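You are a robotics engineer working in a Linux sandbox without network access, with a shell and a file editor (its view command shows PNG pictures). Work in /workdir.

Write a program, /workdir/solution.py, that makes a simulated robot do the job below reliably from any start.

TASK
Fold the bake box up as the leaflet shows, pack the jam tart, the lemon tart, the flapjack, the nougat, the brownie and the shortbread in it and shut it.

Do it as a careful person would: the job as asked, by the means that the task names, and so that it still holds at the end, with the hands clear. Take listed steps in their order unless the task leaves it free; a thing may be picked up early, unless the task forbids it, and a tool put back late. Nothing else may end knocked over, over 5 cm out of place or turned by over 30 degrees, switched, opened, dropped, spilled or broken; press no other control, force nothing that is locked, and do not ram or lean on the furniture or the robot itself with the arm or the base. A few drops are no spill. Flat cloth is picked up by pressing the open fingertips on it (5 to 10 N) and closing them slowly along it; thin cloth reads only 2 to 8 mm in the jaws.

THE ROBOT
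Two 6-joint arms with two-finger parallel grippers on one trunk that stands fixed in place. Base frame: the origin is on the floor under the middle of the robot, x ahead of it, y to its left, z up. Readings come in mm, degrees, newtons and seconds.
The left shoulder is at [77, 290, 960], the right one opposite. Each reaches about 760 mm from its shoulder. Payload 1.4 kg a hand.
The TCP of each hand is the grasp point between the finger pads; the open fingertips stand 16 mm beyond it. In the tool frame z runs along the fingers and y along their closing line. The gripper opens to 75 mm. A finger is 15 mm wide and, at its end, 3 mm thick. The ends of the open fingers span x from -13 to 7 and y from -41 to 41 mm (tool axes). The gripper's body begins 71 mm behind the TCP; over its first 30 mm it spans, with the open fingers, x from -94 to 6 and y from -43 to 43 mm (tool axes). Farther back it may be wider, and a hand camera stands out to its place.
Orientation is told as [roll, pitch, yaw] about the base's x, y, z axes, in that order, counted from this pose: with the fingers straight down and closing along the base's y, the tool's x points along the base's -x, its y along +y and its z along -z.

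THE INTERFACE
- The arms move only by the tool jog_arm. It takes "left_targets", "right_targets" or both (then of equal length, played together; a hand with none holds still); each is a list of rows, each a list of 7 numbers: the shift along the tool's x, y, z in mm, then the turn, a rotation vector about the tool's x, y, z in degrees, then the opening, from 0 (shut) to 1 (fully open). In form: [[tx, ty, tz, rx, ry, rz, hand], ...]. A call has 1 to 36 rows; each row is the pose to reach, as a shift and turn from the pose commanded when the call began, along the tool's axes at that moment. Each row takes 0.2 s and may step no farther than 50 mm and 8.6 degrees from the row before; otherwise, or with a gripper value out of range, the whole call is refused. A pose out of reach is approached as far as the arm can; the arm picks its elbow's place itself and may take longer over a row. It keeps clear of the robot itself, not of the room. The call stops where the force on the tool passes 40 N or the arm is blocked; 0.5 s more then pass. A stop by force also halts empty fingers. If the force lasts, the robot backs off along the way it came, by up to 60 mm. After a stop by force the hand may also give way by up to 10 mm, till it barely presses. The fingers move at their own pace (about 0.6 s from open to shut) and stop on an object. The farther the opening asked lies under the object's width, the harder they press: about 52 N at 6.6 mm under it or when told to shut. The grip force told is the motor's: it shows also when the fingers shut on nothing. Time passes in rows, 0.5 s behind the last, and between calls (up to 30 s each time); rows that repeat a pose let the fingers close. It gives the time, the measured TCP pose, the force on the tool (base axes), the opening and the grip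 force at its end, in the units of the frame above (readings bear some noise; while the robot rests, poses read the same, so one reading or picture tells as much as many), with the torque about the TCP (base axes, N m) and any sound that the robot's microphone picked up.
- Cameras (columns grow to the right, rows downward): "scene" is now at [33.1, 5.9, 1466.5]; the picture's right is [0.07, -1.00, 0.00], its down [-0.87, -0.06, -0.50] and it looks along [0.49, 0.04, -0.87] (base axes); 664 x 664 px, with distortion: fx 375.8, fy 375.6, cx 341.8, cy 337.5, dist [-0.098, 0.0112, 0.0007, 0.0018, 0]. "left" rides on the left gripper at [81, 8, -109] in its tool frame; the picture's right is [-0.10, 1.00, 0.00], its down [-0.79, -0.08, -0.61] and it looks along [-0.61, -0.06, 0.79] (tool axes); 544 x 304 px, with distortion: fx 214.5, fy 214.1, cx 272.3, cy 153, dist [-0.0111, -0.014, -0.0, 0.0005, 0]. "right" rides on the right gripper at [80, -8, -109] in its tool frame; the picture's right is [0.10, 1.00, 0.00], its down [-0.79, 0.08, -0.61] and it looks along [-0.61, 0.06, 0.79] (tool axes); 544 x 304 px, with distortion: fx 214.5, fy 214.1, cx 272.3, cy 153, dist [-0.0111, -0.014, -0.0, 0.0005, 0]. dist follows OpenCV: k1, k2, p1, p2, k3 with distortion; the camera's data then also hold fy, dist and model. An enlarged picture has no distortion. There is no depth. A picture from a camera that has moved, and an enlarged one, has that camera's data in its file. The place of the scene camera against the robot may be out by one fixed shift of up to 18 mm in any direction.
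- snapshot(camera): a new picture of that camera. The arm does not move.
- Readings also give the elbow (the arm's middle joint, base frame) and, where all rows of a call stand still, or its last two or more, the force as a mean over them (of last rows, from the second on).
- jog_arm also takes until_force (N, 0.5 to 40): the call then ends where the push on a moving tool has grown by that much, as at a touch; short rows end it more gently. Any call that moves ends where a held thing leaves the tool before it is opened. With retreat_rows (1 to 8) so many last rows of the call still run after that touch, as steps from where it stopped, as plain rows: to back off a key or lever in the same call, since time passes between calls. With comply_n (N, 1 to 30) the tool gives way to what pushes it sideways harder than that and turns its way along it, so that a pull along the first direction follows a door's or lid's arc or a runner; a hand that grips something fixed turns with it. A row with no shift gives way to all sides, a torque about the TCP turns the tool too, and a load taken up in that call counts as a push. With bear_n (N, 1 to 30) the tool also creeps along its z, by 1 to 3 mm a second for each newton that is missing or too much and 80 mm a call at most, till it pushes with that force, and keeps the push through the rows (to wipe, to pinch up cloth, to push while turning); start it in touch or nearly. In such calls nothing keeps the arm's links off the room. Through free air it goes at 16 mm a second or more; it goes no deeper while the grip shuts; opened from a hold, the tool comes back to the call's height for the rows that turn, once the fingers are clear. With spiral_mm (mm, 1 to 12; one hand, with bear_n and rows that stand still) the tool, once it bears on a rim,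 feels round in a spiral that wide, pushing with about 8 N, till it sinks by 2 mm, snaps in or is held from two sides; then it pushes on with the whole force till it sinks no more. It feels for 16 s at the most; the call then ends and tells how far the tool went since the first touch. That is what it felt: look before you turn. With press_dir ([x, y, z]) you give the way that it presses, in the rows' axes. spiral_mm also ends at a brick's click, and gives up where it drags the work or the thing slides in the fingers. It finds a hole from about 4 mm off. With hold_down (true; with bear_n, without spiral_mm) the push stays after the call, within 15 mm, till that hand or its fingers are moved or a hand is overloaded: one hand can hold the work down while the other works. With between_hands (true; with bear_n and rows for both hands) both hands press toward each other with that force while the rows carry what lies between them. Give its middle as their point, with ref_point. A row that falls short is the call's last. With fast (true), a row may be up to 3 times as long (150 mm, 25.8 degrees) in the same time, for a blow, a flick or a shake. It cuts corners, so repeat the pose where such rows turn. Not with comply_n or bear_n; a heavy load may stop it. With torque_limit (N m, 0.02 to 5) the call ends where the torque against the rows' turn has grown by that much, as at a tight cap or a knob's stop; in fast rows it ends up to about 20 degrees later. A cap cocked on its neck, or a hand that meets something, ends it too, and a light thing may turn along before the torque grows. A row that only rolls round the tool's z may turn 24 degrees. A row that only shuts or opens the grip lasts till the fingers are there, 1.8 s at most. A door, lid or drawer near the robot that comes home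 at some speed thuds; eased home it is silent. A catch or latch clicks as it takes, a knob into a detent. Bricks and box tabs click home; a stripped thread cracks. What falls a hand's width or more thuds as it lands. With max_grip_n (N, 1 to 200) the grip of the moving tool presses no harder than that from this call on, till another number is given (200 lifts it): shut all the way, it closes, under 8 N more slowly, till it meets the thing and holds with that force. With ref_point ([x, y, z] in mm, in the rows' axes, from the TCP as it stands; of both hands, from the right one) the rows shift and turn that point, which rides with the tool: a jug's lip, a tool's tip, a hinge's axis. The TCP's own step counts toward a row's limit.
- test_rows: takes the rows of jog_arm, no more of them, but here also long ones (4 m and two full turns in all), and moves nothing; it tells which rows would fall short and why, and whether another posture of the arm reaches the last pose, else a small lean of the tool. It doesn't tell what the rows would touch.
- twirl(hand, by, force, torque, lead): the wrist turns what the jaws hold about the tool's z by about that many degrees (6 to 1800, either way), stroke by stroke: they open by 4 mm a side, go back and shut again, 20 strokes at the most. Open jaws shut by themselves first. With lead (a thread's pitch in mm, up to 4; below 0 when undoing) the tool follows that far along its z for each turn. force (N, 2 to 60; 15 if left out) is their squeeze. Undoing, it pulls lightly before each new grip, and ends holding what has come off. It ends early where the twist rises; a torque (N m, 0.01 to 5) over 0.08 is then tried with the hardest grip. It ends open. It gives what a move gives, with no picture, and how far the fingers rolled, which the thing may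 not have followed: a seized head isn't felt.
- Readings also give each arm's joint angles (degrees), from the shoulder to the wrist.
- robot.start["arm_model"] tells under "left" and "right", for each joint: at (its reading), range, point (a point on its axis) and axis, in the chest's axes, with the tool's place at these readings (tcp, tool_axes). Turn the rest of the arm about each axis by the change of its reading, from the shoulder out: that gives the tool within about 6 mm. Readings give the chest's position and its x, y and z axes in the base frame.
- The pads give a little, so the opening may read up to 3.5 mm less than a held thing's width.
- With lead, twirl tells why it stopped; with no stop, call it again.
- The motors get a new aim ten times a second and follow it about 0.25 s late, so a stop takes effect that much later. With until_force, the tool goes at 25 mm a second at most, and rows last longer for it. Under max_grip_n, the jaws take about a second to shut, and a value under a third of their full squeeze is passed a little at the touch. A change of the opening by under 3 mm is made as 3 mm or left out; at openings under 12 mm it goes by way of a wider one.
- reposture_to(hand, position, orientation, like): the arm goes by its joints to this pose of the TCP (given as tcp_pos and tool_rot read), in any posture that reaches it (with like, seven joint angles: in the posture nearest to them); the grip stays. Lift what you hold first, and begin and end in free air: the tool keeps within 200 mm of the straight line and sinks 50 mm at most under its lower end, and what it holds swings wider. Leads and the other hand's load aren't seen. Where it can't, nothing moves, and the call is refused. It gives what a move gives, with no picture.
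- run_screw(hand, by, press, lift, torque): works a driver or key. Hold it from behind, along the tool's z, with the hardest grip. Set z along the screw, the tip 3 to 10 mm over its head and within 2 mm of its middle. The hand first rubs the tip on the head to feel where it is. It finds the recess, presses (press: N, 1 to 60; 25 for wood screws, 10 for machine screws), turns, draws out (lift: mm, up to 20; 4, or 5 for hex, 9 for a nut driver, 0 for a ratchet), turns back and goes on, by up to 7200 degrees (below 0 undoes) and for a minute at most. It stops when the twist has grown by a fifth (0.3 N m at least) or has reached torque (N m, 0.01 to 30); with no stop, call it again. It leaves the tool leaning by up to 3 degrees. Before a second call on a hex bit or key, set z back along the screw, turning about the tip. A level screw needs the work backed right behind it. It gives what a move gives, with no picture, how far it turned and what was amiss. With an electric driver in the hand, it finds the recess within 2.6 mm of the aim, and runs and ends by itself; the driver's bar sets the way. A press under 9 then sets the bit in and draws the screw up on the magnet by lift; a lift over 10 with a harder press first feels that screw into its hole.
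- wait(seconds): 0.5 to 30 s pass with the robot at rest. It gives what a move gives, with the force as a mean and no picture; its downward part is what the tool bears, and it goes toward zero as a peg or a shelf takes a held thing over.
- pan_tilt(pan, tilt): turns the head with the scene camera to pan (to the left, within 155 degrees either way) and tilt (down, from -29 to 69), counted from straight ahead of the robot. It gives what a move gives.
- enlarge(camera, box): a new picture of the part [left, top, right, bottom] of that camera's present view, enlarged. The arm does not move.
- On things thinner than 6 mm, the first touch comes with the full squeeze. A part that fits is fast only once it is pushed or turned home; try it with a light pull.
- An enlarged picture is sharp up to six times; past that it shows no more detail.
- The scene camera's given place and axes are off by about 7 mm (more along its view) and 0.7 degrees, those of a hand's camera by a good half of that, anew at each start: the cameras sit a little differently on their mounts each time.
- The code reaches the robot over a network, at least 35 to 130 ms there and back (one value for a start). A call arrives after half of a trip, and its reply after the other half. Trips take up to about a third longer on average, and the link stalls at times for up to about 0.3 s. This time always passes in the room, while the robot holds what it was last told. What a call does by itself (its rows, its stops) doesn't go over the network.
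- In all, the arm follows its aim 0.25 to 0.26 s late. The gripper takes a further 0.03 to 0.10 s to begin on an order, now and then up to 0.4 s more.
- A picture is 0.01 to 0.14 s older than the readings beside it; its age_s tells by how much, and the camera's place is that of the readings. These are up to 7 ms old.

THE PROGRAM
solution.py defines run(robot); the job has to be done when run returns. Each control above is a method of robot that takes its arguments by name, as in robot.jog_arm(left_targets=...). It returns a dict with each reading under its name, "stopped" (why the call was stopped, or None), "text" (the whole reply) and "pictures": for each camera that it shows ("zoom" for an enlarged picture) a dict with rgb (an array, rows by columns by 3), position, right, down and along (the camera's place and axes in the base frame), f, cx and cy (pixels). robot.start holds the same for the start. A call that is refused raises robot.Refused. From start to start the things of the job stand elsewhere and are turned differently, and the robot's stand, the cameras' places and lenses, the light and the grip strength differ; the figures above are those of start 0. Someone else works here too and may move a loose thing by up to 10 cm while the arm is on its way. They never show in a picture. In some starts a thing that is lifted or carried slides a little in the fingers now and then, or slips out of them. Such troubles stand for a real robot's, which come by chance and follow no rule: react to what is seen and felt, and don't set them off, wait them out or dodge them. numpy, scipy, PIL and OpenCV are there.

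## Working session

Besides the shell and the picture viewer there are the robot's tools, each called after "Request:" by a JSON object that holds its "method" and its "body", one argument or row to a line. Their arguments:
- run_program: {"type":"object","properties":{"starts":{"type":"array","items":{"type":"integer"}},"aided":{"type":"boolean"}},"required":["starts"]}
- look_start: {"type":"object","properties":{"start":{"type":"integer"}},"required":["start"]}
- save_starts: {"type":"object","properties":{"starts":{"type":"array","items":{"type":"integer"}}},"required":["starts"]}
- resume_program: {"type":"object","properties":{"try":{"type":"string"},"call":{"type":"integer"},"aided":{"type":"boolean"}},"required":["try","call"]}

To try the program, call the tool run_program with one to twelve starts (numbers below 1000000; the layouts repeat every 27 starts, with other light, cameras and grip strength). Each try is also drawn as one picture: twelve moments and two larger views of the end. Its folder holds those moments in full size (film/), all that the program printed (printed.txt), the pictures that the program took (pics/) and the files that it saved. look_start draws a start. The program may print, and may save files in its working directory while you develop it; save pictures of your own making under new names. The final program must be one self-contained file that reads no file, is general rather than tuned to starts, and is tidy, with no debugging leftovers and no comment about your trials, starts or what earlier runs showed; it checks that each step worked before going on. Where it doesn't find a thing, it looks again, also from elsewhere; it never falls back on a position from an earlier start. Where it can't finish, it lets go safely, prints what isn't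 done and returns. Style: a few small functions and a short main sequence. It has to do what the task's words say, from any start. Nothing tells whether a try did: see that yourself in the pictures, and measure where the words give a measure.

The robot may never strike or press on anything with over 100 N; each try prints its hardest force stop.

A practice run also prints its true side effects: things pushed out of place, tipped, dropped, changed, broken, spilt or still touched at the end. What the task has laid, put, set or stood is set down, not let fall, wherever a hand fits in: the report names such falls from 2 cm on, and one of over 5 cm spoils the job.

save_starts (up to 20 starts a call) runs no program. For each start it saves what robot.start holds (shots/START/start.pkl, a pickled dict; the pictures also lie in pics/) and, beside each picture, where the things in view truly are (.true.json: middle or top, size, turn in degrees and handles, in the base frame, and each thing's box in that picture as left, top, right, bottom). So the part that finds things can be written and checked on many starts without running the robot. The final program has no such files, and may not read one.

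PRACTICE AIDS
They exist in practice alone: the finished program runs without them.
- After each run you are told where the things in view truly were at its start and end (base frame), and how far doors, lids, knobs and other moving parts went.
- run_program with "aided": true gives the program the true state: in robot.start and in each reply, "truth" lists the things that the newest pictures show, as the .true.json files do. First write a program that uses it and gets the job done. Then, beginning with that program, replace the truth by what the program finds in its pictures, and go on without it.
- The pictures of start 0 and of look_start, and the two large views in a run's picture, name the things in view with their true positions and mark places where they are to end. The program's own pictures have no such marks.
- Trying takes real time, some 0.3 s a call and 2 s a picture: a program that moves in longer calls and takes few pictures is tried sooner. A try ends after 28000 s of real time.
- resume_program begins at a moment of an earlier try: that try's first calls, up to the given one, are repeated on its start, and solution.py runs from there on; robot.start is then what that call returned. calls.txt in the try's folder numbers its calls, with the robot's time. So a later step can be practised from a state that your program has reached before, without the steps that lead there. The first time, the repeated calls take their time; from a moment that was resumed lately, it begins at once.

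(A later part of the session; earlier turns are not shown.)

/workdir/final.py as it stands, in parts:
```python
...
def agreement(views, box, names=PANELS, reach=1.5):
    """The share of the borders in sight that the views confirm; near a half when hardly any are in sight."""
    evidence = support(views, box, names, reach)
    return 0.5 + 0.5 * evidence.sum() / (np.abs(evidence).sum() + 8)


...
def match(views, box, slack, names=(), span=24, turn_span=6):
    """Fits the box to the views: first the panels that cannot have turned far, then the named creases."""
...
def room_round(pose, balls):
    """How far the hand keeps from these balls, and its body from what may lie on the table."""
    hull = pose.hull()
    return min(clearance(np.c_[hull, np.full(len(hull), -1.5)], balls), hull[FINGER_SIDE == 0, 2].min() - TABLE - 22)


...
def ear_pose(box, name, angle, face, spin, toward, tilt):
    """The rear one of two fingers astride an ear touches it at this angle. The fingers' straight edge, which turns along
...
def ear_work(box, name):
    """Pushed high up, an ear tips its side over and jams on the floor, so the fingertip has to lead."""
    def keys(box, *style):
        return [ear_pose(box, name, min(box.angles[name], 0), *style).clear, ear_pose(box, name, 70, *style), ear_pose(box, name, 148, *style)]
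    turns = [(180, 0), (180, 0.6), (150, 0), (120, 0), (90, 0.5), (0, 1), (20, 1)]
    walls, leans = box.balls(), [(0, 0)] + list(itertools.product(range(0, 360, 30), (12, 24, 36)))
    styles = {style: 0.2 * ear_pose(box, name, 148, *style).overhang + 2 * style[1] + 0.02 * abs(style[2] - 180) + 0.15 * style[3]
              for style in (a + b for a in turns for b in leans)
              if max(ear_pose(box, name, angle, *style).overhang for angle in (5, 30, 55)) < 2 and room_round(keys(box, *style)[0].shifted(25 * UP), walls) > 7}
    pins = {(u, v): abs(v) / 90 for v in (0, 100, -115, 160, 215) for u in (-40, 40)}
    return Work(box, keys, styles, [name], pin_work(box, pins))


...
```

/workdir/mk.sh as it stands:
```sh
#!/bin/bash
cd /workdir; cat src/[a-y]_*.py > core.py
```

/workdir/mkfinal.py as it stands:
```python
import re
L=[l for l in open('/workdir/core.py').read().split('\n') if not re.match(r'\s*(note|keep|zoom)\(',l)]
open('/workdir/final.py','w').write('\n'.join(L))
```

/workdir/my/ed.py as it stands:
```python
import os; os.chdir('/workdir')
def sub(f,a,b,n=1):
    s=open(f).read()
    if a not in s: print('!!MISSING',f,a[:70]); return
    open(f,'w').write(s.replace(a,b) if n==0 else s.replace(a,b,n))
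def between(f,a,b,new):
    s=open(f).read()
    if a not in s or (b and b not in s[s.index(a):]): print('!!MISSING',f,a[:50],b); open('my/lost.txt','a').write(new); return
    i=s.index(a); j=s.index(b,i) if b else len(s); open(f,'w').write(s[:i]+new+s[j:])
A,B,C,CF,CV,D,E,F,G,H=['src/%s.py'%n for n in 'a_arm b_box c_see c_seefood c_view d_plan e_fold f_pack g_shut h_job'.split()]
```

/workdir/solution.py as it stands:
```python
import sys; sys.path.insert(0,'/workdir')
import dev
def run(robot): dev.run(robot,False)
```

```bash
cd /workdir; cat src/c_seefood.py src/c_view.py; python3 mkfinal.py; python3 -m pyflakes final.py 2>&1 | head; grep -nE "note\(|keep\(|zoom\(" final.py; awk 'length>145' final.py | wc -l
```

```text
class Pastry(NamedTuple):
    length: float
    width: float
    height: float
    colour: tuple
    slot: tuple


FOOD = {'jam tart': Pastry(42, 41, 17, (159, 4, 20), (-52, 29)), 'lemon tart': Pastry(42, 41, 17, (231, 189, 13), (52, 29)),
        'flapjack': Pastry(42, 36, 18, (182, 125, 34), (-52, -27)), 'nougat': Pastry(40, 30, 20, (226, 136, 148), (0, 30)),
        'brownie': Pastry(38, 38, 20, (94, 52, 19), (52, -27)), 'shortbread': Pastry(44, 28, 17, (219, 186, 120), (1, -26))}
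TRAY, WOOD = TABLE + 4, np.array([201, 162, 106])


def balanced(view):
    """The view with its colours as logarithms, in the light in which the table's wood has its usual colour."""
    view, colours = copy.copy(view), view.colours(level_grid((450, 0, TABLE), 350, 10)[14:-14])
    warm = np.vstack([colours[colours[..., 0] > 1.25 * colours[..., 2] + 9], WOOD])
    light = np.percentile(warm[warm[:, 0] > 0.6 * np.percentile(warm[:, 0], 93)], 58, axis=0) / WOOD
    view.rgb = np.log(view.rgb / light + 40).astype('f4')
    return view


def unlikeness(shades, name):
    """How far these shades are from a pastry's colour; red against green tells most. The tarts' fillings may shine."""
    tones, offs = np.array([[0.23, 1, 0], [0.23, -1, 1], [0.23, 0, -1]]), []
    for shine in (-10, 0, 25, 55) if 'tart' in name else [0]:
        own = np.log(np.clip(np.add(FOOD[name].colour, shine), 0, 255) + 40) @ tones
        offs.append(np.linalg.norm((shades @ tones - own) / ([1, 0.13, 1.1] + np.abs(own) * [0, 1.1, 1.1]), axis=-1))
    return np.min(offs, 0)


def find_food(view, allowed, before, known):
    """The spots of the pastries in sight, beside the known ones: each is a lone patch with its colour and outline, most likely where it was before."""
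    view, grid, fits, spots = balanced(view), level_grid((450, 0, TRAY + 18), 450, 3), [], dict(known)
    shades = view.colours(grid)
    smooth = cv2.blur(shades, (5, 5)) + 0 * view.sample(view.project(grid))[..., None]
    steps = [np.roll(smooth, np.rint(11 * polar(X, Y, angle)[:2]).astype(int), (0, 1)) for angle in range(0, 360, 15)] - smooth
    apart = np.nan_to_num(np.sort(np.sum(steps * unit(np.nansum(steps, 0) + 1e-6), -1), 0)[[3, 13]].min(0), nan=-1)
    for name in sorted(FOOD.keys() - known):
        scores = np.minimum(2 * apart, 0.35 + 0.1 * apart) - cv2.blur(unlikeness(shades, name), (7, 7)) - 9 * (allowed(grid[..., :2]) < 0)
        for _ in range(4):
            near = grid.reshape(-1, 3)[scores.argmax()]
            scores[np.linalg.norm(grid - near, axis=2) < 30] = -9
            score, spot = fit_pastry(view, name, near, 12)
            fits.append((score + np.interp(np.linalg.norm((spot - before[name])[:2]), [10, 30, 120, 160], [0.1, 0, 0, -0.1]) if name in before else score, spot, name))
    for score, spot, name in sorted(fits, key=lambda fit: -fit[0]):
        if score > 0 and name not in spots and all(np.linalg.norm((spot - taken)[:2]) > 28 for taken in spots.values()):
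            spots[name] = spot
    return spots


def fit_pastry(view, name, near, span):
    """The spot (x, y, z of its foot, yaw) at which a pastry's outline fits the view best, after a score that is above 0 if it is there."""
    length, width, height = FOOD[name][:3]
    foot, round_ = np.array([*near[:2], TRAY]), 'tart' in name
    corners = np.array([width / 2 * polar(X, Y, angle) for angle in range(0, 360, 45)] if round_
                       else list(itertools.product((-length / 2, length / 2), (-width / 2, width / 2), [0])))
    shifts, fits = level_grid(0, span, 1.5).reshape(-1, 1, 3), []
    unlike = unlikeness(view.colours(level_grid(foot + height * UP, 8, 4).reshape(-1, 3) + shifts), name).mean(1)
    far = 0.006 * np.maximum(0, np.linalg.norm(shifts[:, 0], axis=1) - 15)
    for yaw in range(0, 1 if round_ else 180, 5):
        low = foot + corners @ turn(UP, yaw).T
        high = view.eye + (low + height * UP - view.eye) * (view.eye[2] - TRAY) / (view.eye[2] - TRAY - height)
        outline = np.vstack([low, high])[ConvexHull(np.vstack([low, high])[:, :2]).vertices]
        runs = np.repeat(np.roll(outline, -1, 0) - outline, 5, 0)
        points = np.repeat(outline, 5, 0) + runs * np.tile(np.arange(0.1, 1, 0.2), len(outline))[:, None] + shifts
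        inner, outer = (view.colours(points + k * unit(np.cross(runs, UP))) for k in (-2, 2))
        scores = np.average(np.sqrt(np.minimum(np.linalg.norm(inner - outer, axis=2), 0.8)), 1, np.linalg.norm(runs, axis=1)) - 0.3 * unlike - far
        turned = 0.3 * np.sum(np.sin(np.radians(yaw - near[3:])) ** 2)
        fits.append((scores.max() - unlike[scores.argmax()] - turned - 0.25, *(foot + shifts[scores.argmax(), 0]), yaw))
    return max(fits)[0], np.array(max(fits)[1:])


CAMERAS = ('scene',) + HANDS
SLACK = np.r_[20, 20, 6, 0, 0, 1, 0.1, 0.1, 0, np.tile([2.5, 2.5, 2.5, 0.3, 0.3, 0.3], 2)]
BOARD = [level_grid((x, y, 880), 55, 55) for x in (5, 115) for y in range(-385, 386, 110)]


def mounted(view, mount):
    return view.moved(mount[:3], spun(mount[3:]), view.eye)


def match_camera(view, blank):
    """Fits a view to the blank, allowing for a camera that points some degrees off."""
    turned = [mounted(view, np.r_[0, 0, 0, spin @ view.axes]) for spin in level_grid(0, 4, 0.4).reshape(-1, 3)]
    turned.sort(key=lambda option: -support([option], blank, reach=3).sum())
    return max((match([option], blank, (10, 10, 2, 0, 0, 8, 0.7, 0.7, 0), (), 24, 4) for option in turned[:3]), key=lambda fit: agreement(*fit))


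class Cameras:
    """Takes pictures. It knows how far each camera sits off its given place, and how to trim that while the arms are parked."""

    def __init__(self, arms):
        self.arms, self.robot, self.parked = arms, arms.robot, {}
        self.mounts, self.trims = ({camera: np.zeros(6) for camera in CAMERAS} for _ in range(2))

    def placed(self, camera, picture):
        """The view in a picture, without what the arms hide."""
        view = View(picture)
        if camera in HANDS:
            (p, R), pose = self.arms.read(camera), self.arms.pose(camera)
            view.in_tool = view.moved(-p, R.T, p)
            view.eye, view.axes = (getattr(mounted(view.in_tool, self.mounts[camera]).moved(pose.p, pose.R), key) for key in ('eye', 'axes'))
        view.blank_out(sum((arm_parts(hand, self.arms.pose(hand))[:3 if hand == camera else None] for hand in HANDS), BOARD))
        return view

    def whole(self, camera):
        self.arms.wait(0.5)
        return self.placed(camera, self.robot.snapshot(camera=camera)['pictures'][camera])

    def enlarged(self, camera, points):
        """The view of these points from the head or a parked hand."""
        pixels, size = self.parked[camera].project(points), np.array(self.parked[camera].white.shape[::-1])
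        corner = np.clip(pixels.min(0) - 5, 0, size - 60)
        frame = np.r_[corner, np.clip(pixels.max(0) + 5, corner + 50, size - 1)].astype(int).tolist()
        return mounted(self.placed(camera, self.robot.enlarge(camera=camera, box=frame)['pictures']['zoom']), self.trims[camera])

    def watch(self, box, cameras=CAMERAS):
        """Enlarged views of the box."""
        self.arms.wait(0.5)
        points = np.vstack([box.footprint() + 30 * way for way in (X, -X, Y, -Y, UP)])
        return [self.enlarged(camera, points) for camera in cameras]

    def align(self, blank):
        """Trims the parked cameras until they show the blank at its true place."""
        for camera in CAMERAS:
            self.parked[camera], self.trims[camera] = self.whole(camera), np.zeros(6)
            view, = self.watch(blank, [camera])
            (seen,), there = match_camera(view, blank)
            keep('align', [view], blank, [seen], there, ())
            if agreement([seen], there) < 0.7:
                raise Trouble('the blank has been moved')
            seen = seen.along_with(there, blank)
            self.trims[camera] = np.r_[seen.eye - view.eye, spin_of(seen.axes.T @ view.axes)]
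            self.parked[camera] = mounted(self.parked[camera], self.trims[camera])


def overviews(hand, box):
    """Varied poses from which a hand's camera has the whole blank in view."""
    idle = arm_balls(other(hand), [PARKED[other(hand)]])
    for roll, lean, v in ((-75, 0, 100), (-20, 20, 20), (25, -10, 100), (80, 10, 20)):
        target, options = box.at(0, v), []
        azimuth = np.degrees(np.arctan2(*(target - SHOULDER[hand])[1::-1]))
        for tilt, far, share in itertools.product(range(-30, 41, 10), range(300, 520, 40), (1, 0.6)):
            pose = Pose(target, aim(azimuth, tilt, share * roll), 75, tool_point=[80 - 0.61 * far, 0, 0.79 * far - 109]).shifted(0 * UP)
            room = min(reach(hand, [pose]), pose.hull()[:, 2].min() - TABLE - 60, 600 - pose.hull()[:, 0].max(),
                       clearance(arm_balls(hand, [pose]), idle) - 60, 14)
            options.append((5 * room - far / 10 - 0.3 * abs(tilt - lean) + 20 * share, pose))
        yield max(options, key=lambda option: option[0])[1]


APEXES = np.array([[5, -39.2, 16], [5, 39.2, 16]])


def fingertips(views):
    """Where the open fingers end in a hand's pictures: they alone are dark in all of them."""
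    light = np.max([view.rgb[..., 0] for view in views], 0)
    tips = []
    for corner in views[0].in_tool.project(APEXES).astype(int) - 32:
        patch = cv2.resize(light[corner[1]:, corner[0]:][:64, :64], None, fx=4, fy=4)
        rows, columns = np.nonzero(patch < (np.percentile(patch, 2) + np.median(patch)) / 2)
        tips.append(corner + np.array([columns[rows < rows.min() + 6].mean(), rows.min() - 2]) / 4 - 0.375)
    return np.array(tips)


def sightings(cameras, box):
    """Views of the blank from several poses of each hand, with the hand and its joints' readings."""
    for hand in HANDS:
        for pose in overviews(hand, box):
            cameras.arms.travel(hand, pose)
            yield cameras.whole(hand), hand, cameras.arms.joints(hand) - cameras.arms.zero[hand]
        cameras.arms.park(hand)


def calibration(sights, box):
    """The blank at its true place, and for each hand the joints' zero errors and the camera's mount."""
    tips = {hand: fingertips([view for view, h, _ in sights if h == hand]) for hand in HANDS}
    spread = np.r_[15, 15, 1, np.tile([1.2, 1.5, 1.5, 2.5, 2, 2.5, 6, 6, 6, 0.4, 0.4, 0.4], 2)]

    def unpacked(x):
        return box.but(place=box.place + x[:3]), dict(zip(HANDS, x[3:].reshape(2, 2, 6)))

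    def expected(errors, view, hand, joints):
        return mounted(view.in_tool, errors[hand][1]).moved(*forward(hand, joints + errors[hand][0]))

    def misfit(x):
        (blank, errors), terms = unpacked(x), [x / spread]
        for sight, seen, there in fits:
            told, true = expected(errors, *sight), seen.along_with(there, blank)
            terms += [(true.eye - told.eye + 100 * (true.axes[2] - told.axes[2])) / 2, spin_of(true.axes.T @ told.axes) / 0.5]
        return np.concatenate(terms + [(mounted(view.in_tool, errors[h][1]).project(APEXES) - tips[h]).ravel() / 1.4 for view, h, _ in sights])
    x, fits = np.zeros(27), []
    for span in (72, 54, 24):
        x = least_squares(misfit, x, x_scale=spread, loss='cauchy', f_scale=3).x
        (blank, errors), fits = unpacked(x), []
        for sight in sights:
            view = expected(errors, *sight)
            view.white = sight[0].white
            seen, there = match([view], blank, np.array([30, 30, 6, 0, 0, 20, 4, 4, 0]) * span / 72, (), span, span / 6)
            fits += [(sight, *seen, there)] * int(agreement(seen, there) > 0.78)
    if min(sum(sight[1] == hand for sight, _, _ in fits) for hand in HANDS) < 2:
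        raise Trouble('a hand camera does not see the blank')
    x = least_squares(misfit, x, x_scale=spread, loss='cauchy', f_scale=3).x
    note('cal %s rms %.2f' % (len(fits), np.sqrt(np.mean(misfit(x)[27:] ** 2))))
    return unpacked(x)
python3.13: No module named pyflakes
5
```

```bash
cd /workdir; awk 'length>142 {print FILENAME": "FNR": "length}' src/*.py; cat > my/e3.py <<'E'
from ed import *
sub(CF,'''    """The spots of the pastries in sight, beside the known ones: each is a lone patch with its colour and outline, most likely where it was before."""''',
'''    """The spots of the pastries in sight, beside the known ones. Each is a lone patch with its colour and outline,
    most likely where it was before."""''')
sub(CF,'''            fits.append((score + np.interp(np.linalg.norm((spot - before[name])[:2]), [10, 30, 120, 160], [0.1, 0, 0, -0.1]) if name in before else score, spot, name))
''','''            if name in before:
                score += np.interp(np.linalg.norm((spot - before[name])[:2]), [10, 30, 120, 160], [0.1, 0, 0, -0.1])
            fits.append((score, spot, name))
''')
sub(CF,'''        scores = np.average(np.sqrt(np.minimum(np.linalg.norm(inner - outer, axis=2), 0.8)), 1, np.linalg.norm(runs, axis=1)) - 0.3 * unlike - far
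''','''        contrasts = np.sqrt(np.minimum(np.linalg.norm(inner - outer, axis=2), 0.8))
        scores = np.average(contrasts, 1, np.linalg.norm(runs, axis=1)) - 0.3 * unlike - far
''')
sub(CV,'''    return max((match([option], blank, (10, 10, 2, 0, 0, 8, 0.7, 0.7, 0), (), 24, 4) for option in turned[:3]), key=lambda fit: agreement(*fit))
''','''    fits = [match([option], blank, (10, 10, 2, 0, 0, 8, 0.7, 0.7, 0), (), 24, 4) for option in turned[:3]]
    return max(fits, key=lambda fit: agreement(*fit))
''')
sub(E,'''              if max(ear_pose(box, name, angle, *style).overhang for angle in (5, 30, 55)) < 2 and room_round(''','''              if max(ear_pose(box, name, angle, *style).overhang for angle in (5, 30, 55)) < 2
              and room_round(''')
E
PYTHONPATH=my python3 my/e3.py; ./mk.sh; python3 mkfinal.py; cp solution.py my/stub.py; cp final.py solution.py; python3 -c "import solution"
```

```text
src/a_arm.py: 244: 144
src/c_seefood.py: 36: 151
src/c_seefood.py: 48: 167
src/c_seefood.py: 71: 146
src/c_view.py: 16: 144
src/c_view.py: 120: 143
src/e_fold.py: 49: 144
src/e_fold.py: 107: 143
src/e_fold.py: 112: 160
src/g_shut.py: 7: 144
src/g_shut.py: 19: 146
```

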